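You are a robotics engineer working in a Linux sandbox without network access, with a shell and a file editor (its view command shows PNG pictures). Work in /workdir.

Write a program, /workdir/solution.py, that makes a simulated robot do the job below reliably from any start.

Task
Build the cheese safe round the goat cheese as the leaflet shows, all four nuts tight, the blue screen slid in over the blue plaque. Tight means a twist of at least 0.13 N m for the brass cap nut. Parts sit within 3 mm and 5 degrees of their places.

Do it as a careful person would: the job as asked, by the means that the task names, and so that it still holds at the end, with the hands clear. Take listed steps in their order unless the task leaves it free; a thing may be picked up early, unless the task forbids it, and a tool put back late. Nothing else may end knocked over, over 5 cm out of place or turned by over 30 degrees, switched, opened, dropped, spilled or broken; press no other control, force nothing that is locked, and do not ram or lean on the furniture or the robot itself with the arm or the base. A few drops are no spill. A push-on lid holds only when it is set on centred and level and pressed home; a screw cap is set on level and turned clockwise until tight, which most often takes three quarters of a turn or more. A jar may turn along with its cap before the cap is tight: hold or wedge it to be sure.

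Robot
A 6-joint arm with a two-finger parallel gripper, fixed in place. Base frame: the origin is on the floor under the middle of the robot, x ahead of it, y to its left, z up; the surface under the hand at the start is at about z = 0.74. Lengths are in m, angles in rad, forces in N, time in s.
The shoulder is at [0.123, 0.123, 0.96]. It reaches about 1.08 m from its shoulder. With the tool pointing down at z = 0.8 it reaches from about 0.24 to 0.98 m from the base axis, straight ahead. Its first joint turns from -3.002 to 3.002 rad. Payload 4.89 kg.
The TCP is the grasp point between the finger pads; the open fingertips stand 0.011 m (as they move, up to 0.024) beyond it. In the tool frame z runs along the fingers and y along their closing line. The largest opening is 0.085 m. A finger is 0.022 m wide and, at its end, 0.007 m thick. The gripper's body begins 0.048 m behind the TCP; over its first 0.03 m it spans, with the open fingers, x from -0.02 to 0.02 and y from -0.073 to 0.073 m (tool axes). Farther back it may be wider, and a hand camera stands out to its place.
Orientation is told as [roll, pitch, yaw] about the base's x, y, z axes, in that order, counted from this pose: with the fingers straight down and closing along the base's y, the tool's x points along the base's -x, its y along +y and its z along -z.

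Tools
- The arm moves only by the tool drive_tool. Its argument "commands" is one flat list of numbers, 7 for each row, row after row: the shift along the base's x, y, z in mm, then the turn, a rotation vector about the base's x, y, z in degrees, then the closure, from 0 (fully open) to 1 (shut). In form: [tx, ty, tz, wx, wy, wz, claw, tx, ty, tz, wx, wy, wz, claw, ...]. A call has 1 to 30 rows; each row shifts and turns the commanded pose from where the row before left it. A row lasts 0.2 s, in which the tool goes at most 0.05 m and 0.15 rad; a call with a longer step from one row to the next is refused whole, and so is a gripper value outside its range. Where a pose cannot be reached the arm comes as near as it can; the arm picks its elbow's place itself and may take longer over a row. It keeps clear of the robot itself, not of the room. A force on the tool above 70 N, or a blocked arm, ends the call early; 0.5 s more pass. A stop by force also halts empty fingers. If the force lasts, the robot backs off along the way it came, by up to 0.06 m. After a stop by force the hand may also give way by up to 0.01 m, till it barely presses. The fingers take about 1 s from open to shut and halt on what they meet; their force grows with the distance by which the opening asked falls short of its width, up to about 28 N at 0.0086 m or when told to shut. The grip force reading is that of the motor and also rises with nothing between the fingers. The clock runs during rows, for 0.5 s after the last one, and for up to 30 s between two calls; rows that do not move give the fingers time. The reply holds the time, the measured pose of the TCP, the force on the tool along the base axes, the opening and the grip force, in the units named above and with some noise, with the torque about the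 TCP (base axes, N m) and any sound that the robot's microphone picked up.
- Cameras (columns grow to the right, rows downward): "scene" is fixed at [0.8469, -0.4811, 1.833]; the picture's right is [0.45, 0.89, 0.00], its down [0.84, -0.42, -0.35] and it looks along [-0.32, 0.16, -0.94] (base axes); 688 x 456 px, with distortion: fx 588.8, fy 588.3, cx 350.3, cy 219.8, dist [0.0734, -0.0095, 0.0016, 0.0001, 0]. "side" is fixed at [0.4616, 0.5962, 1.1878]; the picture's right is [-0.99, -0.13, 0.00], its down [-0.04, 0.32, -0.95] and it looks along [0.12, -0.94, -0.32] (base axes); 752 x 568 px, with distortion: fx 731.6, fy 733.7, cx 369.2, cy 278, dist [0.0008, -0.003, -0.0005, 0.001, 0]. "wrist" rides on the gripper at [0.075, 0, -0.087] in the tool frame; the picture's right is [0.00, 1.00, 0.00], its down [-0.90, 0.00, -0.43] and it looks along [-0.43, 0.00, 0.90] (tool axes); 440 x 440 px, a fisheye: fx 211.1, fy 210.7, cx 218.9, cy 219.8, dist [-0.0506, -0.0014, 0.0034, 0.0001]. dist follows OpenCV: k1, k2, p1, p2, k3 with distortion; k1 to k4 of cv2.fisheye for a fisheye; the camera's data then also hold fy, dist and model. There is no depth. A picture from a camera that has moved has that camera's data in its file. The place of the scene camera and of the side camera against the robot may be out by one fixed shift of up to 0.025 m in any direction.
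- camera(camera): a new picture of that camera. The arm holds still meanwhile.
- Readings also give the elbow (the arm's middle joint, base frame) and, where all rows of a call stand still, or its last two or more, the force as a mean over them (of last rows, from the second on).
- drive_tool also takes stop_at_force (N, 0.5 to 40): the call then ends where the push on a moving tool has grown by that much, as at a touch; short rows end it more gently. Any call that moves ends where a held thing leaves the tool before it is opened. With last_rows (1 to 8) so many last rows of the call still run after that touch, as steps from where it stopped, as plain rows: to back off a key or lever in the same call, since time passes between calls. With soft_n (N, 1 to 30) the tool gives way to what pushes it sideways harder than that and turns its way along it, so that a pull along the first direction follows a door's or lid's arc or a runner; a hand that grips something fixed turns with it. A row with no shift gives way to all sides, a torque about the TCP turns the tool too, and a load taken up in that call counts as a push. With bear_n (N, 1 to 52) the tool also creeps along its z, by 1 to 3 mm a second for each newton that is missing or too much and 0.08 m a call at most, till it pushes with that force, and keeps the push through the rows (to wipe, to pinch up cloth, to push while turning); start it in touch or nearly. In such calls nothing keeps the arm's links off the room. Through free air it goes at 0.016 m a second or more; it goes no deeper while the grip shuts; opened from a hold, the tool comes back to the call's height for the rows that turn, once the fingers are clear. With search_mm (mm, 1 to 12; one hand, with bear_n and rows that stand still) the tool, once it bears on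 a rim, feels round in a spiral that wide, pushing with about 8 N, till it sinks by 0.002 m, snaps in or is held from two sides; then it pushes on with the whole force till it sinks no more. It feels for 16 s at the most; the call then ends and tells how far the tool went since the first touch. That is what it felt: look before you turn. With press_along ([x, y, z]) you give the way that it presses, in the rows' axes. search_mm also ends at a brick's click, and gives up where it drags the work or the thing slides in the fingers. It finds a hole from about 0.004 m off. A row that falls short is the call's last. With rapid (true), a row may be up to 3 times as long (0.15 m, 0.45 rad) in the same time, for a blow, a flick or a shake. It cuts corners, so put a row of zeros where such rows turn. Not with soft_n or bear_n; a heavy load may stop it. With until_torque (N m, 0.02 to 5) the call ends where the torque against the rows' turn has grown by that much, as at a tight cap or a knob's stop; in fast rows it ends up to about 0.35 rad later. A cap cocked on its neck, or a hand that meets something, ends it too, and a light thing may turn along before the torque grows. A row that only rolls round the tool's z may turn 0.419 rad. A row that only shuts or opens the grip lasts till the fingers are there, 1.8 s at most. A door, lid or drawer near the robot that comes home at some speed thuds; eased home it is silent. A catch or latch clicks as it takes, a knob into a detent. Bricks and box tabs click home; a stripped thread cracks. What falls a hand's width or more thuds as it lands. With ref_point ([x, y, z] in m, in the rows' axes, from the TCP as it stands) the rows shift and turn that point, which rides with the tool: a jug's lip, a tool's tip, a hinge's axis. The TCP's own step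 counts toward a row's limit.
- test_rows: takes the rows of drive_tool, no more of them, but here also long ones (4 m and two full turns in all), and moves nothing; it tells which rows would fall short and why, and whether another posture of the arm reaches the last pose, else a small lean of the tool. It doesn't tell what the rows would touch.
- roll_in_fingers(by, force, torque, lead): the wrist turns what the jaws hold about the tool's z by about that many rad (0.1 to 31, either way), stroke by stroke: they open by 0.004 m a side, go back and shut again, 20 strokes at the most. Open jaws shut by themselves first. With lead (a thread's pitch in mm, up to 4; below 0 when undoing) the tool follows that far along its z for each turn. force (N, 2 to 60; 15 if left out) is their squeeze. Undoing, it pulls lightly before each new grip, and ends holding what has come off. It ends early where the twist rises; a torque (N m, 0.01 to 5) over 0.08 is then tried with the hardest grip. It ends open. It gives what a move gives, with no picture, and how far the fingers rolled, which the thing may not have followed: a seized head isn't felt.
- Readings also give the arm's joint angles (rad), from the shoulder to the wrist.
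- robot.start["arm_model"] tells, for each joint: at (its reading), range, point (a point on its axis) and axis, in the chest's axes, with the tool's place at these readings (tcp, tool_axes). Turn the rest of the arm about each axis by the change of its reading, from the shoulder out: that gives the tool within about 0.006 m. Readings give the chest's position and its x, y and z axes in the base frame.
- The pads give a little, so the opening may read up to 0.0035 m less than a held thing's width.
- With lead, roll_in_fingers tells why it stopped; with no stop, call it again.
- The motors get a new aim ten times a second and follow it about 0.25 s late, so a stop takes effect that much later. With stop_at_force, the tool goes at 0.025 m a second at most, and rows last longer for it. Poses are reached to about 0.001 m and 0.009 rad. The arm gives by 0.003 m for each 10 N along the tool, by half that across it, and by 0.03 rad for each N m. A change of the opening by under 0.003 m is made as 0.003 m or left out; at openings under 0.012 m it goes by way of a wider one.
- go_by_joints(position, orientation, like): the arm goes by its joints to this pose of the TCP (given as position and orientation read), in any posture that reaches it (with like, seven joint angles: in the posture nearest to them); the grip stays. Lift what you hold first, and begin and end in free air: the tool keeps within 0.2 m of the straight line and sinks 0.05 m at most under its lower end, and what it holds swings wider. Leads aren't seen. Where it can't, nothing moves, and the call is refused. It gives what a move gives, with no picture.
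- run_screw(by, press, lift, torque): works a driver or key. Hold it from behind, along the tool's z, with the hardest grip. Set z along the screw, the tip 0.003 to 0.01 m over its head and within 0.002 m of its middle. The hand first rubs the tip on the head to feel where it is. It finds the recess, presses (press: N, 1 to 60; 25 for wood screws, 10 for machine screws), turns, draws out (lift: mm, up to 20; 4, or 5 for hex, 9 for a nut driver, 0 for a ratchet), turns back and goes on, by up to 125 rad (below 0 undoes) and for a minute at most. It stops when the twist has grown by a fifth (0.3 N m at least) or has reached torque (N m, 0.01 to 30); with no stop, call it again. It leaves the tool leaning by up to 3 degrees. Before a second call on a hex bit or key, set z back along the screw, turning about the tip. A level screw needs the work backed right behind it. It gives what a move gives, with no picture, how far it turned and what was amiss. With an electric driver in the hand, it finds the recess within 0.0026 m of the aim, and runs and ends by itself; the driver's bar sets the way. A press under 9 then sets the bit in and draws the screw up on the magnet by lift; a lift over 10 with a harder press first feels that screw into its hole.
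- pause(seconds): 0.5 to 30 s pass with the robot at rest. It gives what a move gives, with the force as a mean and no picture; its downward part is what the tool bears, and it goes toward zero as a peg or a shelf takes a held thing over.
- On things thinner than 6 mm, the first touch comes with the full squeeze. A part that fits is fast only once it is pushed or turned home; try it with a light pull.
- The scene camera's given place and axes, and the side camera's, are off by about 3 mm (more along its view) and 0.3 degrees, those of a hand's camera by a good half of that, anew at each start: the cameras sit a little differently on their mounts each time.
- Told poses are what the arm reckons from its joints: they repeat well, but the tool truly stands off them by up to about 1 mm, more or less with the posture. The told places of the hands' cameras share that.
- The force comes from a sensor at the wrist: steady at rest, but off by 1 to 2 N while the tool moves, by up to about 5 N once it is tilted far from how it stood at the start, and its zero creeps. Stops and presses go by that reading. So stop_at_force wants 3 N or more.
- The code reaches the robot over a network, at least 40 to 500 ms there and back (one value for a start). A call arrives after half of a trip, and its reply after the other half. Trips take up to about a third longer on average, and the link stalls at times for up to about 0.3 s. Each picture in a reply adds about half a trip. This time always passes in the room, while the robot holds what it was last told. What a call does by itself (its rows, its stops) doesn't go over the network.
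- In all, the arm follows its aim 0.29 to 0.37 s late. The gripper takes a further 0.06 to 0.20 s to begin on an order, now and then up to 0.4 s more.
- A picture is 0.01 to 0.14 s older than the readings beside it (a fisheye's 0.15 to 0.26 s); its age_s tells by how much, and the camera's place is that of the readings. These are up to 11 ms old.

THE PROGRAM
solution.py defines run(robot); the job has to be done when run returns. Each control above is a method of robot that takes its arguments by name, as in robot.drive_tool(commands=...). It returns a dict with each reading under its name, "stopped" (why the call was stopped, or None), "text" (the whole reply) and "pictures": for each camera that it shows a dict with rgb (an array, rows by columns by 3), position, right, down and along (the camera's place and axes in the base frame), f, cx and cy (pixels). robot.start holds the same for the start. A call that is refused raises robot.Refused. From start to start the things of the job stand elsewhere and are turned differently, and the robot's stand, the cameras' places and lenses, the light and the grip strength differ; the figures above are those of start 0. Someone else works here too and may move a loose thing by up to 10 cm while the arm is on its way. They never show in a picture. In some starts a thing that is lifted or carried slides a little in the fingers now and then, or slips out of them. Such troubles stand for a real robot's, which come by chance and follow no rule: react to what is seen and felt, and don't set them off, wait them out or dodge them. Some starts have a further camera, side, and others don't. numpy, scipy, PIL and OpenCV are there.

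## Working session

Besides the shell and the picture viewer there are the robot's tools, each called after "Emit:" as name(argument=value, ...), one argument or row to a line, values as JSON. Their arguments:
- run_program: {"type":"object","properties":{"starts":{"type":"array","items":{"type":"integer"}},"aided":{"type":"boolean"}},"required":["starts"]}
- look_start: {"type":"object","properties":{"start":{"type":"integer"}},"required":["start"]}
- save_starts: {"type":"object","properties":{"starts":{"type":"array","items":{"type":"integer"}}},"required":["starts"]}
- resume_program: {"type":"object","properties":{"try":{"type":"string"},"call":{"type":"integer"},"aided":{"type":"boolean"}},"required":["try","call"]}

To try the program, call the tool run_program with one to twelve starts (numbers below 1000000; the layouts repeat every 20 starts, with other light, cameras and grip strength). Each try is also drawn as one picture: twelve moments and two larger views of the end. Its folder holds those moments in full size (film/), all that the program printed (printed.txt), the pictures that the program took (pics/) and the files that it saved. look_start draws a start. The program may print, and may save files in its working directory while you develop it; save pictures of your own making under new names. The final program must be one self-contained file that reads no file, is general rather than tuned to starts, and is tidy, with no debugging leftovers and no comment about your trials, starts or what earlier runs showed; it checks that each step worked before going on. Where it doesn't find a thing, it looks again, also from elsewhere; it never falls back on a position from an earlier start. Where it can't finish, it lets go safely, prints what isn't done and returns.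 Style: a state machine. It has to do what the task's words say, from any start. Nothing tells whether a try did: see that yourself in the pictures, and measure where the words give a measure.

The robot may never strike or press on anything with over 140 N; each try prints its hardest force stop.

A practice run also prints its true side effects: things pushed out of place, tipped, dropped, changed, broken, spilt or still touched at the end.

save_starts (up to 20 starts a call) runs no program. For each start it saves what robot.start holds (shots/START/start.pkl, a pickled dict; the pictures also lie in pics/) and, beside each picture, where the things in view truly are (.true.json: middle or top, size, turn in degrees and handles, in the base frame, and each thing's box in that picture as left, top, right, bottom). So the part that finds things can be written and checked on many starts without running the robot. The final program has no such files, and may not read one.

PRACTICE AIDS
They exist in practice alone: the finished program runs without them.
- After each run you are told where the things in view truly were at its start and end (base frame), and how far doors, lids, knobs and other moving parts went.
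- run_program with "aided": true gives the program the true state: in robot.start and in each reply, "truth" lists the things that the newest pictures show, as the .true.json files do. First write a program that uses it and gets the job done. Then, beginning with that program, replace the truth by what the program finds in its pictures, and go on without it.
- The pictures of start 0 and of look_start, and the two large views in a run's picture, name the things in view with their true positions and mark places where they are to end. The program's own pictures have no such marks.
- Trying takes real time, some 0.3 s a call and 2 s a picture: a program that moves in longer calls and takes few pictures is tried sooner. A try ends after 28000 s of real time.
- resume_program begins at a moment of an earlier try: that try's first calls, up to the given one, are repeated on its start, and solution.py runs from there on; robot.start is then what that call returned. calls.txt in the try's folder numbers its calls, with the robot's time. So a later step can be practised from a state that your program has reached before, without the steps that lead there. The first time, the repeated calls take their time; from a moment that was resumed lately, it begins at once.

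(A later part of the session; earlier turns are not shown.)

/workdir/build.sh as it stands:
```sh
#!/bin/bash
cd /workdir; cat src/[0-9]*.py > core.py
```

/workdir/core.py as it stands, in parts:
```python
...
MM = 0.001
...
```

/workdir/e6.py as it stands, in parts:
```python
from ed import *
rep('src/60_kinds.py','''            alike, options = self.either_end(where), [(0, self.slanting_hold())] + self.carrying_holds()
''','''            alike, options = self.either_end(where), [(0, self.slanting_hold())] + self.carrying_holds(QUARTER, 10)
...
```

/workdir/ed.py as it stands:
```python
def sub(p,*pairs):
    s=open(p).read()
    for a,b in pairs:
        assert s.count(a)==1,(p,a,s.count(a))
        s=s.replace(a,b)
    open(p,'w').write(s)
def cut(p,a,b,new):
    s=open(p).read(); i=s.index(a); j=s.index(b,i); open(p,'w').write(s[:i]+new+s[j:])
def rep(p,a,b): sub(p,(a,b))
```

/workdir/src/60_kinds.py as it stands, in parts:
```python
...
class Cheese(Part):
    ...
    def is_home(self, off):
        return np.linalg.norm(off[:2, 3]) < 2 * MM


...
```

```bash
cd /workdir; python3 - <<'E'
from ed import *
sub('src/60_kinds.py',("return np.linalg.norm(off[:2, 3]) < 2 * MM","return np.linalg.norm(off[:2, 3]) < 1.6 * MM"))
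E
cat src/30_vision.py
```

```text
# ---------------------------------------------------------------- pictures

CLIPPED = 249
CONTRASTS = {
    'dark': (-0.33, -0.33, -0.33),
    'pale': (0.33, 0.33, 0.33),
    'wood': (1.0, 0.0, -1.0),
    'straw': (-0.5, 1.0, -0.5),
    'brass': (0.6, 0.4, -1.0),
    'blue': (-1.0, 0.0, 1.0),
    'any': (0.0, 0.0, 0.0),
}


def within(values, low, high, soft):
    return np.clip(0.5 + np.minimum(values - low, high - values) / soft, 0, 1)


# Surfaces by brightness (the table's is 1) and the logarithms of red over green and green over blue.
SURFACES = {
    'light': lambda light, a, b: light,
    'edge': lambda light, a, b: np.tanh(np.linalg.norm([np.gradient(tone) for tone in (np.log(light), a, b)], axis=(0, 1)) / 0.08),
    'table': lambda light, a, b: within(a, -0.05, 0.045, 0.03) * within(b, -0.06, 0.04, 0.03) * within(light, 0.45, 9, 0.1),
    'straw': lambda light, a, b: within(a, 0.03, 0.17, 0.04) * within(b, 0.31, 0.56, 0.06) * within(light, 0.5, 9, 0.1),
    'wood': lambda light, a, b: within(a, 0.09, 0.5, 0.05) * within(b - a, -0.06, 0.26, 0.08) * within(b, 0.14, 9, 0.06),
    'oak': lambda light, a, b: within(a, 0.185, 0.5, 0.05) * within(b - a, -0.03, 0.26, 0.08) * within(light, 0.25, 9, 0.1),
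    'base': lambda *colour: np.maximum(SURFACES['oak'](*colour), SURFACES['straw'](*colour)),
    'pine': lambda light, a, b: within(a, 0.09, 0.21, 0.04) * within(b - a, 0.01, 0.2, 0.06) * within(light, 0.55, 9, 0.15),
    'brass': lambda light, a, b: within(a, 0.05, 0.4, 0.05) * within(b - a, 0.4, 9, 0.16) * within(light, 0.25, 9, 0.1),
    'blue': lambda light, a, b: within(a + b, -9, -0.22, 0.15) * within(light, 0.08, 9, 0.04),
    'dark': lambda light, a, b: within(light, -9, 0.45, 0.15),
    'rind': lambda light, a, b: within(a, -0.01, 0.07, 0.03) * within(b, 0.035, 0.16, 0.03) * within(light, 0.6, 9, 0.1),
    'print': lambda light, a, b: np.maximum(within(a + b, 0.12, 9, 0.08), within(light, -9, 0.5, 0.1)),
}


def camera_of(picture):
    axes = np.array([picture['right'], picture['down'], picture['along']], float).T
    return pose(picture['position'], Rotation.from_matrix(axes).as_rotvec())


class View:
    """A picture of the hand camera, with the tool's pose and the fingers' opening."""

    def __init__(self, picture, tool, opening, mount=MOUNT, white=None):
        self.lens = np.array([picture['f'], picture.get('fy', picture['f'])])
        self.middle = np.array([picture['cx'], picture['cy']])
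        self.dist = picture['dist']
        self.tool, self.camera, self.maps = tool, tool @ mount, {}
        self.hand, self.things = [(gripper_shape(opening), tool)], []
        raw = np.asarray(picture['rgb'], np.float32)
        self.white, brightness = table_white(raw, white)
        self.rgb = raw / (self.white * brightness).astype(np.float32)
        self.clipped = raw > CLIPPED
        self.size = np.array(raw.shape[1::-1])

    @property
    def eye(self):
        return self.camera[:3, 3]

    def pixels(self, local):
        """The pixels of points given in the camera's frame."""
        k = self.dist
        radius = np.hypot(local[..., 0], local[..., 1]) + 1e-12
        angle = np.arctan2(radius, local[..., 2])
        square = np.minimum(angle, 1.6) ** 2
        gain = angle / radius * (1 + square * (k[0] + square * (k[1] + square * (k[2] + square * k[3]))))
        return local[..., :2] * gain[..., None] * self.lens + self.middle

    def project(self, points):
        return self.pixels(carry(inverse(self.camera), points))

    def rays(self, pixels):
        """Where these pixels would lie in a pinhole camera of focal length 1."""
        flat = (np.reshape(pixels, (-1, 1, 2)) - self.middle) / self.lens
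        return cv2.fisheye.undistortPoints(flat, np.eye(3), np.array(self.dist[:4], float)).astype(np.float32)

    def framed(self, pixels):
        return np.linalg.norm(pixels - (self.size - 1) / 2, axis=-1) < self.size[0] / 2 - 4

    def behind(self, things):
        """The same view, minding that these (shape, pose) pairs hide what lies behind them."""
        view = copy.copy(self)
        view.things = self.things + list(things)
        return view

    def sees(self, points):
        """Which points lie in the picture and are not hidden."""
        flat = np.reshape(points, (-1, 3))
        seen = self.framed(self.project(flat))
        for shape, where in self.hand + self.things:
            back = inverse(where)
            eye, local = carry(back, self.eye), carry(back, flat[seen])
            hidden = np.zeros(len(local), bool)
            for solid in shape.solids:
                hidden |= solid.hides(eye, local, 1.5 * MM)
            seen[np.flatnonzero(seen)[hidden]] = False
        return seen.reshape(np.shape(points)[:-1])

    def colours(self, points):
        return sample(self.rgb, self.project(points))

    def clear(self):
        """The pixels that show the room, not the hand or what it holds."""
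        grid = np.dstack(np.meshgrid(np.arange(self.size[0]), np.arange(self.size[1])))
        mask = self.framed(grid).astype(np.uint8)
        shares = np.linspace(0, 1, 7)[:, None, None]
        for shape, where in self.hand:
            for solid in shape.solids:
                points = solid.ends[:, 0] * shares + solid.ends[:, 1] * (1 - shares)
                pixels = self.project(carry(where, points.reshape(-1, 3)))
                cv2.fillConvexPoly(mask, cv2.convexHull(pixels.astype(np.int32)), 0)
        return cv2.erode(mask, np.ones((7, 7), np.uint8)).astype(np.float32)

    def creases(self):
        """For four directions, how near each pixel is to an edge across that direction; 0 on the hand."""
        smooth = cv2.GaussianBlur(np.log(self.rgb + 0.08), (0, 0), 0.8)
        down, right = np.gradient(smooth, axis=(0, 1))
        slopes = [np.linalg.norm(right * np.cos(angle) + down * np.sin(angle), axis=2) for angle in np.arange(4) * np.pi / 4]
        return [cv2.GaussianBlur((np.tanh(slope / 0.1) - 0.35).astype(np.float32) * self.clear, (0, 0), 1.0) for slope in slopes]

    def map_of(self, kind):
        """For each pixel, how much it looks like this kind of surface, from 0 to 1. Overexposed colours are guessed."""
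        if kind not in self.maps:
            red, green, blue = np.moveaxis(cv2.GaussianBlur(self.rgb, (0, 0), 0.7) + 0.02, 2, 0)
            a, b = np.log(red / green), np.log(green / blue)
            b = np.where(self.clipped[..., 1], np.maximum(1.25 * b, 0), b)
            a = np.where(self.clipped[..., 0], np.maximum(a, np.minimum(b / 2, 0.125)), a)
            self.maps[kind] = SURFACES[kind]((red + green + blue) / 3, a, b)
        return self.maps[kind]


def sample(image, pixels, how=cv2.INTER_LINEAR):
    flat = np.reshape(pixels, (-1, 2)).astype(np.float32)
    count = len(flat)
    grid = np.pad(flat, ((0, 1024 - count % 1024), (0, 0))).reshape(-1, 1024, 2)
    values = cv2.remap(image, grid[..., 0], grid[..., 1], how, borderMode=cv2.BORDER_REPLICATE)
    return values.reshape((-1,) + image.shape[2:])[:count].reshape(np.shape(pixels)[:-1] + image.shape[2:])


def table_white(raw, white=None):
    """The colour cast and the brightness of the pale table top in a picture."""
    pixels = cv2.blur(raw, (5, 5))[::3, ::3].reshape(-1, 3) + 1.0
    shade = pixels / (1.0 if white is None else white)
    pale = (shade.max(axis=1) - shade.min(axis=1) < 0.2 * shade.max(axis=1)) & (shade.mean(axis=1) > 70)
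    if pale.sum() < 50:
        return (np.ones(3) if white is None else white), 170.0
    pixels, lights = pixels[pale], pixels[pale].mean(axis=1)
    brightness = np.percentile(lights, 75)
    if white is None:
        table = pixels[lights > 0.82 * brightness]
        table = table[table.max(axis=1) <= max(CLIPPED, np.percentile(table.max(axis=1), 5))]
        white = np.median(table / table.mean(axis=1, keepdims=True), axis=0)
    return white, brightness


# ---------------------------------------------------------------- fitting shapes to edges

class Edges:
    """Points along the edges of a shape that a view should show, in the shape's frame."""

    def __init__(self, view, shape, where, spacing=2.5, hidden_too=False):
        self.view = view
        eye = carry(inverse(where), view.eye)
        lines = [(a, b, contrast, np.cross(UP, b - a), False) for a, b, contrast in shape.marks if eye[2] > a[2]]
        for solid in shape.solids if shape.contrast else ():
            middle = solid.points.mean(axis=0)
            for a, b in solid.outline(eye):
                across = np.cross(b - a, a - eye)
                if min(a[2], b[2]) > shape.outline_from:
                    lines.append((a, b, shape.contrast, across * np.sign(across @ (middle - a)), True))
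        rows = []
        for a, b, contrast, inward, is_outline in lines:
            length = np.linalg.norm(np.diff(view.project(carry(where, [a, b])), axis=0))
            count = int(np.clip(length / spacing + 0.5, 1, 60))
            trim = min(0.4, 1.5 / max(length, 1e-6)) if count > 2 else 0.0
            for share in trim + (1 - 2 * trim) * (np.arange(count) + 0.5) / count:
                rows.append([*(a + share * (b - a)), *unit(b - a), *unit(inward), *CONTRASTS[contrast], is_outline])
        rows = np.array(rows).reshape(-1, 13)
        points, inward, is_outline = rows[:, :3], rows[:, 6:9], rows[:, 12:] > 0
        keep = view.sees(carry(where, points)) | hidden_too
        outside = points - inward * 0.3 * MM
        probe = np.where(is_outline, eye + 3 * (outside - eye), points + UP * 0.3 * MM)
        for solid in shape.solids:
            keep &= ~solid.hides(eye, probe)
        rows = rows[keep]
        self.points, self.along, self.inward, self.contrast = rows[:, :3], rows[:, 3:6], rows[:, 6:9], rows[:, 9:12]

    def lay(self, local):
        """The points' pixels and inward normals, with the shape at this pose in the camera's frame."""
        stack = np.array([self.points, self.points + self.along * 1e-4, self.points + self.inward * 1e-4])
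        pixels, ahead, within = self.view.pixels(carry(local, stack))
        normals = unit((ahead - pixels)[:, ::-1] * (-1, 1))
        return pixels, normals * np.sign(np.sum(normals * (within - pixels), axis=1, keepdims=True))

    def steps(self, pixels, normals, offsets):
        """How strongly the picture steps the expected way at these offsets along the normals."""
        sideways = np.array([-1.0, 0.0, 1.0])[:, None, None, None] * (normals[:, ::-1] * (-1, 1))[:, None]
        places = pixels[:, None] + offsets[:, None] * normals[:, None] + sideways
        half = 0.75 * normals[:, None]
        change = (sample(self.view.rgb, places + half, cv2.INTER_CUBIC)
                  - sample(self.view.rgb, places - half, cv2.INTER_CUBIC)).mean(axis=0)
        signed = np.einsum('noc,nc->no', change, self.contrast)
        return np.where(self.contrast.any(axis=1)[:, None], signed, np.linalg.norm(change, axis=2) * 0.6)

    def match(self, local, reach):
        """The nearest strong edge to each point: its pixel, the normal and a weight."""
        pixels, normals = self.lay(local)
        offsets = np.arange(-reach - 0.5, reach + 0.75, 0.5)
        steps = self.steps(pixels, normals, offsets)
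        inner = steps[:, 1:-1]
        peaks = (inner >= steps[:, :-2]) & (inner > steps[:, 2:])
        ranking = np.where(peaks, inner, 0) * np.exp(-0.5 * (offsets[1:-1] / reach) ** 2)
        best, rows = ranking.argmax(axis=1) + 1, np.arange(len(pixels))
        before, top, after = steps[rows, best - 1], steps[rows, best], steps[rows, best + 1]
        fine = np.clip(0.5 * (before - after) / np.minimum(before - 2 * top + after, -1e-6), -0.5, 0.5)
        weights = np.clip((top - 0.015) / 0.05, 0, 1) * (ranking.max(axis=1) > 0)
        return pixels + (offsets[best] + 0.5 * fine)[:, None] * normals, normals, weights

    def score(self, local):
        """The mean evidence for the edges with the shape at this pose."""
        if len(self.points) < 6:
            return -1.0
        pixels, normals = self.lay(local)
        steps = self.steps(pixels, normals, np.array([-1.0, 0.0, 1.0])).max(axis=1)
        return np.mean(np.clip(steps / 0.12, -0.3, 1))


def adjust(edge_sets, locals_of, spreads, reaches=(5, 3, 2, 1.5), start=None):
    """Fits parameters to edges.

    locals_of(values) gives each set's pose in its camera's frame; the values are drawn to zero as
    far as their spreads allow. Returns the values and the share of edge points that were met.
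    """
    spreads = np.asarray(spreads, float)
    values = np.zeros(len(spreads)) if start is None else np.array(start, float)
    if sum(len(edges.points) for edges in edge_sets) < 6:
        return values, 0.0
    for reach in reaches:
        matches = [edges.match(local, reach) if len(edges.points) else None
                   for edges, local in zip(edge_sets, locals_of(values))]
        weights = np.concatenate([match[2] for match in matches if match])

        def misses(trial):
            return np.concatenate([np.sum((edges.view.pixels(carry(local, edges.points)) - match[0]) * match[1], axis=1)
                                   for edges, local, match in zip(edge_sets, locals_of(trial), matches) if match])

        errors = misses(values)
        slopes = np.array([(misses(values + step) - errors) / 1e-5 for step in np.eye(len(values)) * 1e-5]).T
        change = np.zeros(len(values))
        for scale in (0.6 * reach, 0.4 * reach, 0.3 * reach, 0.3 * reach):
            trust = weights / (1 + ((errors + slopes @ change) / scale) ** 2) ** 2
            change = -np.linalg.solve(slopes.T @ (slopes * trust[:, None]) + np.diag(spreads ** -2),
                                      slopes.T @ (errors * trust) + values * spreads ** -2)
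        values = values + change
    return values, np.mean((weights > 0.2) & (np.abs(misses(values)) < 1.0))


def resting(where, turn=0.3):
    """The spreads, in its own axes, of a thing that may slide and turn on a level top."""
    up = np.abs(where[2, :3])
    return np.concatenate([20 * MM * (1 - up), turn * up]) + 1e-6


def fit_jointly(views, shape, where, spreads, *stages):
    """Refines a pose by shifts along and turns about its own axes. Returns it with the share of edges met."""
    values = np.zeros(6)

    def moved(trial):
        return where @ pose(trial[:3], trial[3:])

    for reaches in stages:
        values, share = adjust([Edges(view, shape, moved(values)) for view in views],
                               lambda trial: [inverse(view.camera) @ moved(trial) for view in views], spreads, reaches, values)
    return moved(values), share


def fit(view, shape, where, spreads=None, reaches=(5, 3, 2)):
    """The same for one view. Without spreads, the thing rests on a level top."""
    return fit_jointly([view], shape, where, resting(where) if spreads is None else spreads, reaches, (1.5, 1.5))


def fit_level(views, shape, rough):
    """The same for the place and the heading of a large thing."""
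    return fit_jointly(views, shape, rough, resting(rough, 0.1), (9, 7, 5, 3), (3, 2, 1.5))


def evidence(view, shape, where):
    """How strongly a view shows the edges of a shape at this pose."""
    return Edges(view, shape, where).score(inverse(view.camera) @ where)


def misfit(view, shape, where):
    """By how many pixels the outline of a shape at this pose misses that in a view. Its colour outside the outline adds to that."""
    edges, local = Edges(view, shape, where, spacing=1.0), inverse(view.camera) @ where
    if len(edges.points) < 6:
        return np.inf
    pixels, (matched, normals, weights) = edges.lay(local)[0], edges.match(local, 2)
    misses = np.where(weights > 0.2, np.minimum(np.abs(np.sum((matched - pixels) * normals, axis=1)), 1.5), 1.5)
    return np.sqrt(np.mean(misses ** 2)) + 3 * sample(view.map_of(shape.contrast), pixels - normals).mean()


def calibrate(views, base):
    """The hand camera's pose on the tool and the base's pose, from views of it with the hand turned different ways."""
    def poses_of(values):
        return MOUNT @ pose(values[:3], values[3:6]), base @ level(*values[6:])

    spreads = [2 * MM] * 3 + [0.003] * 3 + [0.02, 0.02, 1.5 * MM, 0.2]
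    values = np.zeros(len(spreads))
    for reaches in ((6, 4, 3), (2, 1.5, 1.5)):
        mount, where = poses_of(values)
        for view in views:
            view.camera = view.tool @ mount
        values, share = adjust([Edges(view, BASE, where) for view in views],
                               lambda trial: [inverse(view.tool @ poses_of(trial)[0]) @ poses_of(trial)[1] for view in views],
                               spreads, reaches, values)
    return *poses_of(values), share


STILL = (0.3 * MM, 0.2 * MM, 0.5 * MM, 0.002, 0.002, 0.002)
SINKING = (0.2 * MM, 0.2 * MM, 2 * MM, 0.002, 0.002, 0.002)
LOOSE = (3 * MM, 0.3 * MM, 5 * MM, 0.02, 0.05, 0.005)


def fit_held(view, shape, held, slack):
    """A held thing's pose in the tool's frame, given where it was last and how far it can slide.

    A straight slide is believed readily, any other change only where the picture speaks clearly for it.
    """
    still, score = settle_held(view, shape, held, STILL)
    sunk, sunk_score = scan_held(view, shape, held, slack)
    moved, moved_score = search_held(view, shape, held, slack)
    if moved_score > max(score, sunk_score) + 0.1:
        return moved
    return sunk if sunk_score > max(0.7, score - 0.03) else still


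def slid(held, values):
    return pose(values[:3], values[3:]) @ held


def settle_held(view, shape, held, spreads):
    """Refines a held thing's pose in the tool's frame. Returns it with the evidence for its edges."""
    local = inverse(view.camera) @ view.tool
    edges = Edges(view, shape, view.tool @ held)
    if len(edges.points) < 6:
        return held, 0.0
    values, _ = adjust([edges], lambda trial: [local @ slid(held, trial)], spreads, (2.5, 1.5, 1.5))
    return slid(held, values), edges.score(local @ slid(held, values))


def scan_held(view, shape, held, slack):
    """How far a held thing has slid straight up or down. Returns its pose in the tool's frame with the evidence for its edges."""
    local = inverse(view.camera) @ view.tool
    edges = Edges(view, shape, view.tool @ held, hidden_too=True)
    options = [shifted(held, -view.tool[2, :3] * slide) for slide in np.arange(-16 * MM, slack, MM)]
    return settle_held(view, shape, max(options, key=lambda option: edges.score(local @ option)), SINKING)


def search_held(view, shape, held, slack):
    """Where a held thing has slid and turned to. Returns its pose in the tool's frame with the evidence for its edges."""
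    local = inverse(view.camera) @ view.tool
    edges = Edges(view, shape, view.tool @ held, spacing=4, hidden_too=True)
    normals = edges.lay(local @ held)[1]
    directions = np.round(np.arctan2(normals[:, 1], normals[:, 0]) / (np.pi / 4)).astype(int) % 4
    points = carry(held, edges.points)

    def scores(trials):
        moved = np.einsum('tij,pj->tpi', Rotation.from_rotvec(trials[:, 3:]).as_matrix(), points) + trials[:, None, :3]
        pixels = view.pixels(carry(local, moved))
        return sum(sample(view.creases[k], pixels[:, directions == k]).sum(axis=1) for k in np.unique(directions))

    random = np.random.default_rng(0)
    spreads = np.array([5 * MM, 0.2 * MM, 0, 0.02, 0.08, 0.003])
    trials = random.normal(size=(5000, 6)) * spreads
    trials[:, :3] -= random.uniform(-8 * MM, slack, (len(trials), 1)) * view.tool[2, :3]
    spreads[2] = 6 * MM
    for shrink in (0.25, 0.12, 0.06):
        best = trials[np.argsort(-scores(trials))[:60]]
        trials = np.vstack([best, np.repeat(best, 25, axis=0) + random.normal(size=(1500, 6)) * spreads * shrink])
    best = trials[np.argsort(-scores(trials))[[0, 5, 20]]]
    return max((settle_held(view, shape, slid(held, values), LOOSE) for values in best), key=lambda pair: pair[1])
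```

```bash
cd /workdir; cat src/40_detect.py
```

```text
# ---------------------------------------------------------------- finding things

def surface(views, kind, points):
    """How much these points look like a kind of surface, from -1 to 1, and 0 where no view shows them."""
    total, weight = 0.0, 0.01
    for view in views:
        pixels = view.project(points)
        steepness = np.clip(unit(view.eye - points)[..., 2], 0, 1)
        trust = sample(view.clear, pixels) * view.framed(pixels) * steepness ** 4
        total = total + trust * (2 * sample(view.map_of(kind), pixels) - 1)
        weight = weight + trust
    return (total / weight).astype(np.float32)


def plan_grid(centre, half, step, z):
    offsets = np.arange(-round(half / step), round(half / step) + 1) * step
    xs, ys = np.meshgrid(centre[0] + offsets, centre[1] + offsets, indexing='ij')
    return np.dstack([xs, ys, np.full_like(xs, z)])


def peaks(scores, least, spacing):
    """The indices of the local maxima above a level, best first."""
    found = np.argwhere((scores == ndimage.maximum_filter(scores, 2 * spacing + 1)) & (scores > least))
    kept = []
    for index in sorted(map(tuple, found), key=lambda index: -scores[index]):
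        if all(np.hypot(index[0] - i, index[1] - j) > spacing for i, j in kept):
            kept.append(index)
    return kept


def spots(xs, ys):
    return np.array(list(itertools.product(xs, ys)), float)


def ring(radius, count=12):
    return np.array([radius * heading(angle)[:2] for angle in np.arange(count) * 2 * np.pi / count])


def frame(half, count=4):
    side = spots(np.linspace(-half, half, count + 1)[:-1], [-half])
    return np.vstack([side @ level(0, 0, 0, k * QUARTER)[:2, :2].T for k in range(4)])


def search(views, probes, centre, half, floor, step, yaws=(0.0,), least=0.5):
    """Slides and turns a pattern over the table. Returns (score, pose) pairs, best first.

    A probe is (kind of surface, height in mm, spots in mm, weight); a negative weight asks for anything else.
    """
    margin = int(max(np.linalg.norm(probe[2], axis=1).max() for probe in probes) * MM / step) + 2
    size = 2 * round(half / step) + 1
    maps = [surface(views, kind, plan_grid(centre, (size // 2 + margin) * step, step, floor + z * MM))
            for kind, z, _, _ in probes]
    best, best_yaw = np.full((size, size), -9.0, np.float32), np.zeros((size, size))
    for yaw in yaws:
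        scores = np.zeros((size, size), np.float32)
        for values, (_, _, places, weight) in zip(maps, probes):
            cells = np.round(places @ level(0, 0, 0, yaw)[:2, :2].T * MM / step).astype(int) + margin
            scores += sum(values[i:i + size, j:j + size] for i, j in cells) * np.float32(weight / len(cells))
        best_yaw[scores > best] = yaw
        best = np.maximum(best, scores)
    best = cv2.GaussianBlur(best, (0, 0), 0.7) / sum(abs(probe[3]) for probe in probes)
    grid = plan_grid(centre, size // 2 * step, step, floor)
    return [(best[index], level(*grid[index], best_yaw[index])) for index in peaks(best, least, int(0.014 / step) + 1)]


def turns(degrees, period=360):
    return np.arange(0, period, degrees) * DEG


def nearest_view(views, where):
    """The view that looks most steeply down on a place that it shows."""
    point = where[:3, 3] + UP * 0.02
    return max(views, key=lambda view: unit(view.eye - point)[2] + view.sees(point[None])[0])


def find_base(views, centre, half, floor):
    """The base's pose, to within a quarter turn, in a list that is empty if it is not seen."""
    probes = [('straw', 19, frame(43), 2), ('straw', 19, frame(58), -1), ('oak', 18, frame(60), 1),
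              ('oak', 18, frame(97, 6), 1), ('oak', 8, frame(116, 6), -0.5)]
    for _, where in search(views, probes, centre, half, floor, 5 * MM, turns(5, 90), 0.25)[:1]:
        where, share = fit(nearest_view(views, where), BASE, where, reaches=(7, 5, 3, 2))
        if share > 0.5:
            return [where]
    return []


def find_roof(views, centre, half, floor):
    probes = [('pine', 8, frame(96, 6), 2), ('pine', 8, frame(58), 1), ('pine', 8, frame(110, 6), -1)]
    for _, where in search(views, probes, centre, half, floor, 5 * MM, turns(4, 90), 0.25)[:1]:
        view = nearest_view(views, where)
        where, _ = fit(view, Shape(ROOF.solids[:1], 'wood'), where, reaches=(8, 5, 3, 2))
        slot = np.array([(x, -PITCH, 8) for x in range(-60, 61, 10)]) * MM
        sides = [where @ level(0, 0, 0, k * QUARTER) for k in range(4)]
        marks = [surface(views, 'pine', carry(side, slot)).mean() for side in sides]
        where, share = fit(view, ROOF, sides[np.argmin(marks)], reaches=(3, 2))
        if share > 0.5 and np.sort(marks)[1] - min(marks) > 0.4:
            return [where]
    return []


def rack_slot(rack, slot):
    return rack @ level(0, RACK_SLOTS[slot] * MM, 5 * MM)


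def find_rack(views, centre, half, floor, filled):
    """The rack's pose; filled tells which slots hold a screen, the last one being the blue screen's."""
    rails = range(-60, 61, 15)
    probes = [('dark', 32, np.vstack([frame(70), frame(40)]), 2), ('dark', 16, frame(92), -1)]
    if any(filled[:3]):
        probes.append(('pine', 124, spots(rails, [y for y, full in zip(RACK_SLOTS[:3], filled) if full]), 1.5))
    if filled[3]:
        probes += [('blue', 121, spots(rails, RACK_SLOTS[3:]), 1), ('blue', 155, spots((-15, 0, 15), RACK_SLOTS[3:]), 0.5)]
    for _, where in search(views, probes, centre, half, floor, 5 * MM, turns(6), 0.1)[:1]:
        yaws = yaw_of(where) + np.arange(-8, 9) * DEG
        for _, where in search(views, probes, where[:3, 3], 0.014, floor, 2 * MM, yaws, 0.3)[:1]:
            return where
    return None


def find_table(views, centre, floor):
    """The table top's pose, with its y pointing away from the robot."""
    half = TABLE_TOP.points.max(axis=0)[:2] / MM
    probes = [('table', 0, frame(1, 16) * (half + margin), weight) for margin, weight in ((-15, 1), (15, -1))]
    yaws = bearing(centre) - QUARTER + np.arange(-60, 61, 2) * DEG
    _, spot = search(views, probes, centre, 0.5, floor, 10 * MM, yaws, -1)[0]
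    return fit_level(views, TABLE_TOP, spot)[0]


def find_leaflet(views, centre, half, floor):
    probes = []
    for up, drawn, blank, weight in ((45, (-118, -101, -84, 80, 103, 126), (-180, -155, -45, 25, 45, 160, 185), 2),
                                     (125, (-155, -52, 52), (-103, 103, 135, 165), 1),
                                     (205, (-155, -52, 25, 52, 80, 155), (-108,), 0.5)):
        y, z = -94 + up * np.cos(55 * DEG), up * np.sin(55 * DEG)
        probes += [('print', z, spots(drawn, (y - 7, y + 7)), weight), ('table', z, spots(blank, (y - 7, y + 7)), weight)]
    yaws = bearing(centre) - QUARTER + np.arange(-48, 49, 4) * DEG
    for _, spot in search(views, probes, centre, half, floor, 8 * MM, yaws, 0.55)[:1]:
        where, share = fit_level(views, LEAFLET_FACE, spot @ level(0, 8 * MM, 0))
        return where if share > 0.4 else spot
    return None


def best_first(pairs, least=-np.inf):
    """The poses of these (merit, pose) pairs that have more than the least merit, in its order."""
    return [where for merit, where in sorted(pairs, key=lambda pair: -pair[0]) if merit > least]


def distinct(poses, spacing):
    """The poses without those that lie close to an earlier one."""
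    kept = []
    for where in poses:
        if all(apart(where, other) > spacing for other in kept):
            kept.append(where)
    return kept


def find_nuts(views, centre, half, floor):
    probes = [('brass', 12, np.vstack([ring(3, 6), [(0, 0)]]), 2), ('brass', 12, ring(20), -1)]
    found = [(unit(view.eye - where[:3, 3])[2], where) for view in views
             for _, where in search([view], probes, centre, half, floor, 2.5 * MM, least=0.3)[:10]
             if view.sees(carry(where, [NUT.middle]))[0]]
    return distinct(best_first(found), 0.017)


def bright_disc(view, centre, half, floor, ground):
    """The best match, as (score, pose), of a pale disc like the cheese's top that is brighter than all round it."""
    step = 2.5 * MM
    grid = plan_grid(centre, half + 0.045, step, floor + 32 * MM)
    pixels = view.project(grid)
    light, around = (sample(view.map_of(kind), pixels) for kind in ('light', ground))
    pale = sample(np.maximum(view.map_of('table'), view.map_of('rind')), pixels)

    def at(values, spot):
        return np.roll(values, tuple(-np.round(spot * MM / step).astype(int)), (0, 1))

    rim = np.mean([np.clip((at(light, 20 * spot) - at(light, 31 * spot)) / 0.05, -1, 1) for spot in ring(1, 16)], axis=0)
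    colour = np.mean([at(pale, 15 * spot) + at(np.maximum(pale, around), 45 * spot) for spot in ring(1, 16)], axis=0) / 2
    steep = sample(view.clear, pixels) * view.framed(pixels) * (unit(view.eye - grid)[..., 2] > 0.8)
    scores = cv2.GaussianBlur(rim * colour ** 2 * steep, (0, 0), 0.8)[18:-18, 18:-18]
    return scores.max(), level(*grid[18:-18, 18:-18].reshape(-1, 3)[scores.argmax(), :2], floor)


def find_cheese(views, centre, half, floor):
    """The cheese is told by its shape, or, where the hand shades it, by its colour."""
    ground = 'base' if floor > TABLE + 0.01 else 'table'
    score, where = max((bright_disc(view, centre, half, floor, ground) for view in views), key=lambda pair: pair[0])
    if score > 0.8:
        return [where]
    probes = [('rind', 32, np.vstack([ring(10, 6), ring(20)]), 2), (ground, 10, ring(40, 16), 1)]
    return [where for _, where in search(views, probes, centre, half, floor, 3 * MM, least=0.45)[:1]]


def find_bores(view, centre, half, floor):
    """Dark dots in oak at the height of a standing post's top."""
    step = 1.25 * MM
    grid = plan_grid(centre, half, step, floor + 124 * MM)
    pixels = view.project(grid)
    light, oak = sample(view.map_of('light'), pixels), sample(view.map_of('oak'), pixels)
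    radius = np.hypot(*np.mgrid[-8:9, -8:9]) * step
    core, rim = (zone.astype(np.float32) / zone.sum() for zone in (radius < 2.1 * MM, (radius > 6 * MM) & (radius < 9.5 * MM)))
    darkest_rim = cv2.erode(light, (rim > 0).astype(np.uint8))
    scores = (1 - cv2.filter2D(light, -1, core) / np.maximum(darkest_rim, 0.05)) * cv2.filter2D(oak, -1, rim) ** 2
    scores *= sample(view.clear, pixels) * view.framed(pixels) * (unit(view.eye - grid)[..., 2] > 0.55)
    return [level(*grid[index][:2], floor) for index in peaks(scores, 0.1, 12)[:16]]


def groove_mark(view, side):
    """How clearly a post shows a groove on its +x side: as a stripe down that face, or else as a notch in its top."""
    def contrast(groove, beside):
        groove, beside = (np.log(view.colours(carry(side, np.multiply(points, MM))) + 0.05) for points in (groove, beside))
        return np.linalg.norm(groove - beside.mean(axis=0), axis=1).mean()

    heights = [z for z in range(60, 115, 6) if view.sees(carry(side, np.array([(15, -9, z), (15, 9, z)]) * MM)).all()]
    if len(heights) > 2 and unit(carry(inverse(side), view.eye) - (15 * MM, 0, 90 * MM))[0] > 0.15:
        return np.mean([contrast([(15, y, z) for y in (-2.5, 0, 2.5)], [(15, -9, z), (15, 9, z)]) for z in heights])
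    return contrast([(x, y, 124) for x in (12, 13.5) for y in (-2, 0, 2)], [(12.5, -8.5, 124), (12.5, 8.5, 124), (8, 0, 124)])


def fit_post(view, where):
    """A standing post's pose from its bore's place, with its grooves facing its x and y, and the share of edges met."""
    top = Shape(POST_BODY, None, rectangle(0, 0, 15, 15, 124, 'any'))
    where = max((where @ level(0, 0, 0, yaw) for yaw in turns(6, 90)), key=lambda option: evidence(view, top, option))
    where, _ = fit(view, POST_BLANK, where, reaches=(3, 2))
    sides = [where @ level(0, 0, 0, k * QUARTER) for k in range(4)]
    marks = np.array([groove_mark(view, side) for side in sides])
    return fit(view, POST, sides[np.argmax(marks + np.roll(marks, -1))], reaches=(2,))


def find_posts(views, centre, half, floor):
    """The poses of the standing posts."""
    body = np.array([(x, y, z) for z in (122, 100, 75, 50, 25) for x, y in ring(7, 4)]) * MM
    found = []
    for where in [bore for view in views for bore in find_bores(view, centre, half, floor)]:
        points = carry(where, body)
        showing = {view: points[seen] for view in views for seen in [view.sees(points)] if seen[:8].all()}
        if not showing or any(apart(where, other) < 0.02 for other in found):
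            continue
        if min(sample(view.map_of('wood'), view.project(seen)).mean() for view, seen in showing.items()) > 0.7:
            where, share = fit_post(nearest_view(showing, where), where)
            if share > 0.55:
                found.append(where)
    return found


def lying(shape, tilt=QUARTER):
    """The pose, from the spot under its middle, of an upright shape that has fallen along x."""
    turned_over = pose(turn=(0, tilt, 0)) @ pose(-shape.middle)
    return shifted(turned_over, -UP * carry(turned_over, shape.points)[:, 2].min())


def fit_lying(views, shape, where, floor):
    """Refines the pose of the middle of a thing that lies flat or leans on something. Returns it with the share of edges met."""
    stages, flat = ((5, 4, 3, 2), (1.5, 1.5)), floor - shape.points[:, 2].min()
    where, share = fit_jointly(views, shape, where, (5 * MM, 5 * MM, 10 * MM, 0.1, 0.1, 0.05), *stages)
    if tilt_of(where) < 5 * DEG and where[2, 3] < flat + (9 if shape is FRAME else 5) * MM:
        where = level(*where[:2, 3], flat, yaw_of(where))
        return fit_jointly(views, shape, where, resting(where), *stages)
    return where, share


def find_lying_posts(views, centre, half, floor):
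    """The poses of posts that lie flat or slantwise, the clearest first. Against other wood, only their edges tell them."""
    def by_edges(z):
        return [('oak', z, top, 2), ('edge', z, spots(lengths, (-16, 16)), 2),
                ('edge', z, spots((-63, 63), (-9, 0, 9)), 1), ('edge', z, spots((-80, 80), (-16, 16)), -0.5)]

    lengths, found = range(-54, 55, 18), []
    top = spots(lengths, (-9, 9))
    by_colour = [('oak', 22, top, 2), ('oak', 15, spots(lengths, (-32, 32)), -1), ('oak', 15, spots((-80, 80), (-7, 7)), -0.5)]
    face = np.insert(top, 2, 15, axis=1) * MM
    for z, probes, slants in ((15, by_colour, [0]), (15, by_edges(30), [0]), (26, by_edges(41), [-11, 0, 11]), (33, by_edges(48), [0])):
        for (_, spot), slant in itertools.product(search(views, probes, centre, half, floor, 2.5 * MM, turns(4, 180), 0.3)[:12], slants):
            rough = spot @ pose((0, 0, z * MM), (0, slant * DEG, 0))
            showing = [view for view in views if view.sees(carry(rough, face)).mean() > 0.5]
            showing = sorted(showing, key=lambda view: np.linalg.norm(view.eye - rough[:3, 3]))[:4]
            where, share = fit_lying(showing, LOG, rough, floor)
            if share > 0.6 and surface(showing, 'oak', carry(where, face)).mean() > 0.4:
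                clarity = (share + np.mean([evidence(view, LOG, where) for view in showing])) / 2
                likelihood = 0.05 * (where[2, 3] < floor + 16 * MM) + 10 * gap((LOG, where), views[0].things, 0)
                found.append((clarity + likelihood, where))
    return [where @ ON_LOG for where in distinct(best_first(found, 0.74), 0.06)]


def frames_round(view, hole):
    """The poses of a screen's frame whose window would show as this contour."""
    outline = cv2.convexHull(view.rays(hole))
    corners = cv2.approxPolyDP(outline, 0.04 * cv2.arcLength(outline, True), True)
    if len(corners) != 4 or cv2.contourArea(corners) > 1.3 * cv2.contourArea(view.rays(hole)):
        return []
    window = np.array([a for a, _, _ in FRAME.marks])
    solutions = [cv2.solvePnPGeneric(window * (1, 1, 0), np.roll(corners[::-1], k, axis=0), np.eye(3), None, flags=cv2.SOLVEPNP_IPPE)
                 for k in (0, 1)]
    return [view.camera @ pose(place.ravel(), turn.ravel()) @ level(0, 0, -window[0, 2])
            for _, rotations, places, _ in solutions for turn, place in zip(rotations, places) if np.isfinite(turn).all()]


def windows(view, kind):
    """The contours of the holes in a kind of surface. What shows through a mesh is darker, so brightness helps to tell them."""
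    for least in (0, 0.3, 0.45, 0.6):
        mask = (view.map_of(kind) * view.clear > 0.4) & (view.map_of('light') > least)
        contours, nesting = cv2.findContours(mask.astype(np.uint8), cv2.RETR_CCOMP, cv2.CHAIN_APPROX_NONE)
        yield from (contour for k, contour in enumerate(contours) if nesting[0, k, 3] >= 0 and cv2.contourArea(contour) > 300)


def find_frames(views, kind, centre, half, floor):
    """The poses of screens' frames with this kind of surface, the clearest first. One view can mislead, so others have to agree."""
    rim, mesh = (np.insert(frame(1) * size, 2, 3, axis=1) * MM for size in ((61.5, 52.5), (30, 25)))
    found = []
    for view in views:
        known = [(where @ inverse(ON_FRAME))[:3, 3] for shape, where in view.things if PANE in shape.solids]
        for rough in [where for hole in windows(view, kind) for where in frames_round(view, hole)]:
            line = unit(rough[:3, 3] - view.eye)
            is_known = any(np.linalg.norm(np.cross(line, middle - view.eye)) < 0.022 for middle in known)
            if is_known or np.abs(rough[:2, 3] - centre[:2]).max() > half or not -0.04 < rough[2, 3] - floor < 0.2:
                continue
            where, share = fit_lying([view], FRAME, rough, floor)
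            is_alike = surface([view], kind, carry(where, rim)).mean() > 0.5 > 1 + surface([view], 'straw', carry(where, mesh)).mean()
            if share > 0.7 and is_alike and view.sees(carry(where, rim)).mean() > 0.7:
                showing = [other for other in views if other is not view and other.sees(carry(where, rim)).mean() > 0.5]
                showing.sort(key=lambda other: np.linalg.norm(other.eye - where[:3, 3]))
                where, share = fit_lying([view] + showing[:2], FRAME, where, floor)
                if share > 0.65:
                    found.append((share - 0.3 * (not showing) - np.linalg.norm(view.eye - where[:3, 3]) / 2, where))
    return distinct(best_first(found), 0.05)


def plaque_mark(view, side):
    """How much cooler in colour the middle of the base's -y side is than its ends, or None if that is hidden."""
    warmths = []
    for xs in (range(-28, 29, 4), [*range(-72, -47, 4), *range(48, 73, 4)]):
        face = carry(side, np.array([(x, -104.5, z) for x in xs for z in (8, 11)]) * MM)
        seen = view.sees(face)
        if seen.mean() < 0.3:
            return None
        colours = view.colours(face[seen]) + 0.02
        warmths.append(np.log(colours[:, 0] / colours[:, 2]).mean())
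    return warmths[1] - warmths[0]
```

```bash
cd /workdir; ./build.sh; cp core.py solution.py; cp core.py old/core_063.py; python3 -m pyflakes solution.py 2>&1 | head; python3 -m py_compile solution.py; wc solution.py; grep -n -i "open(\|pickle\|truth\|trial run\|start 0" solution.py | head
```

```text
python3.13: No module named pyflakes
  2281  14377 114232 solution.py
```

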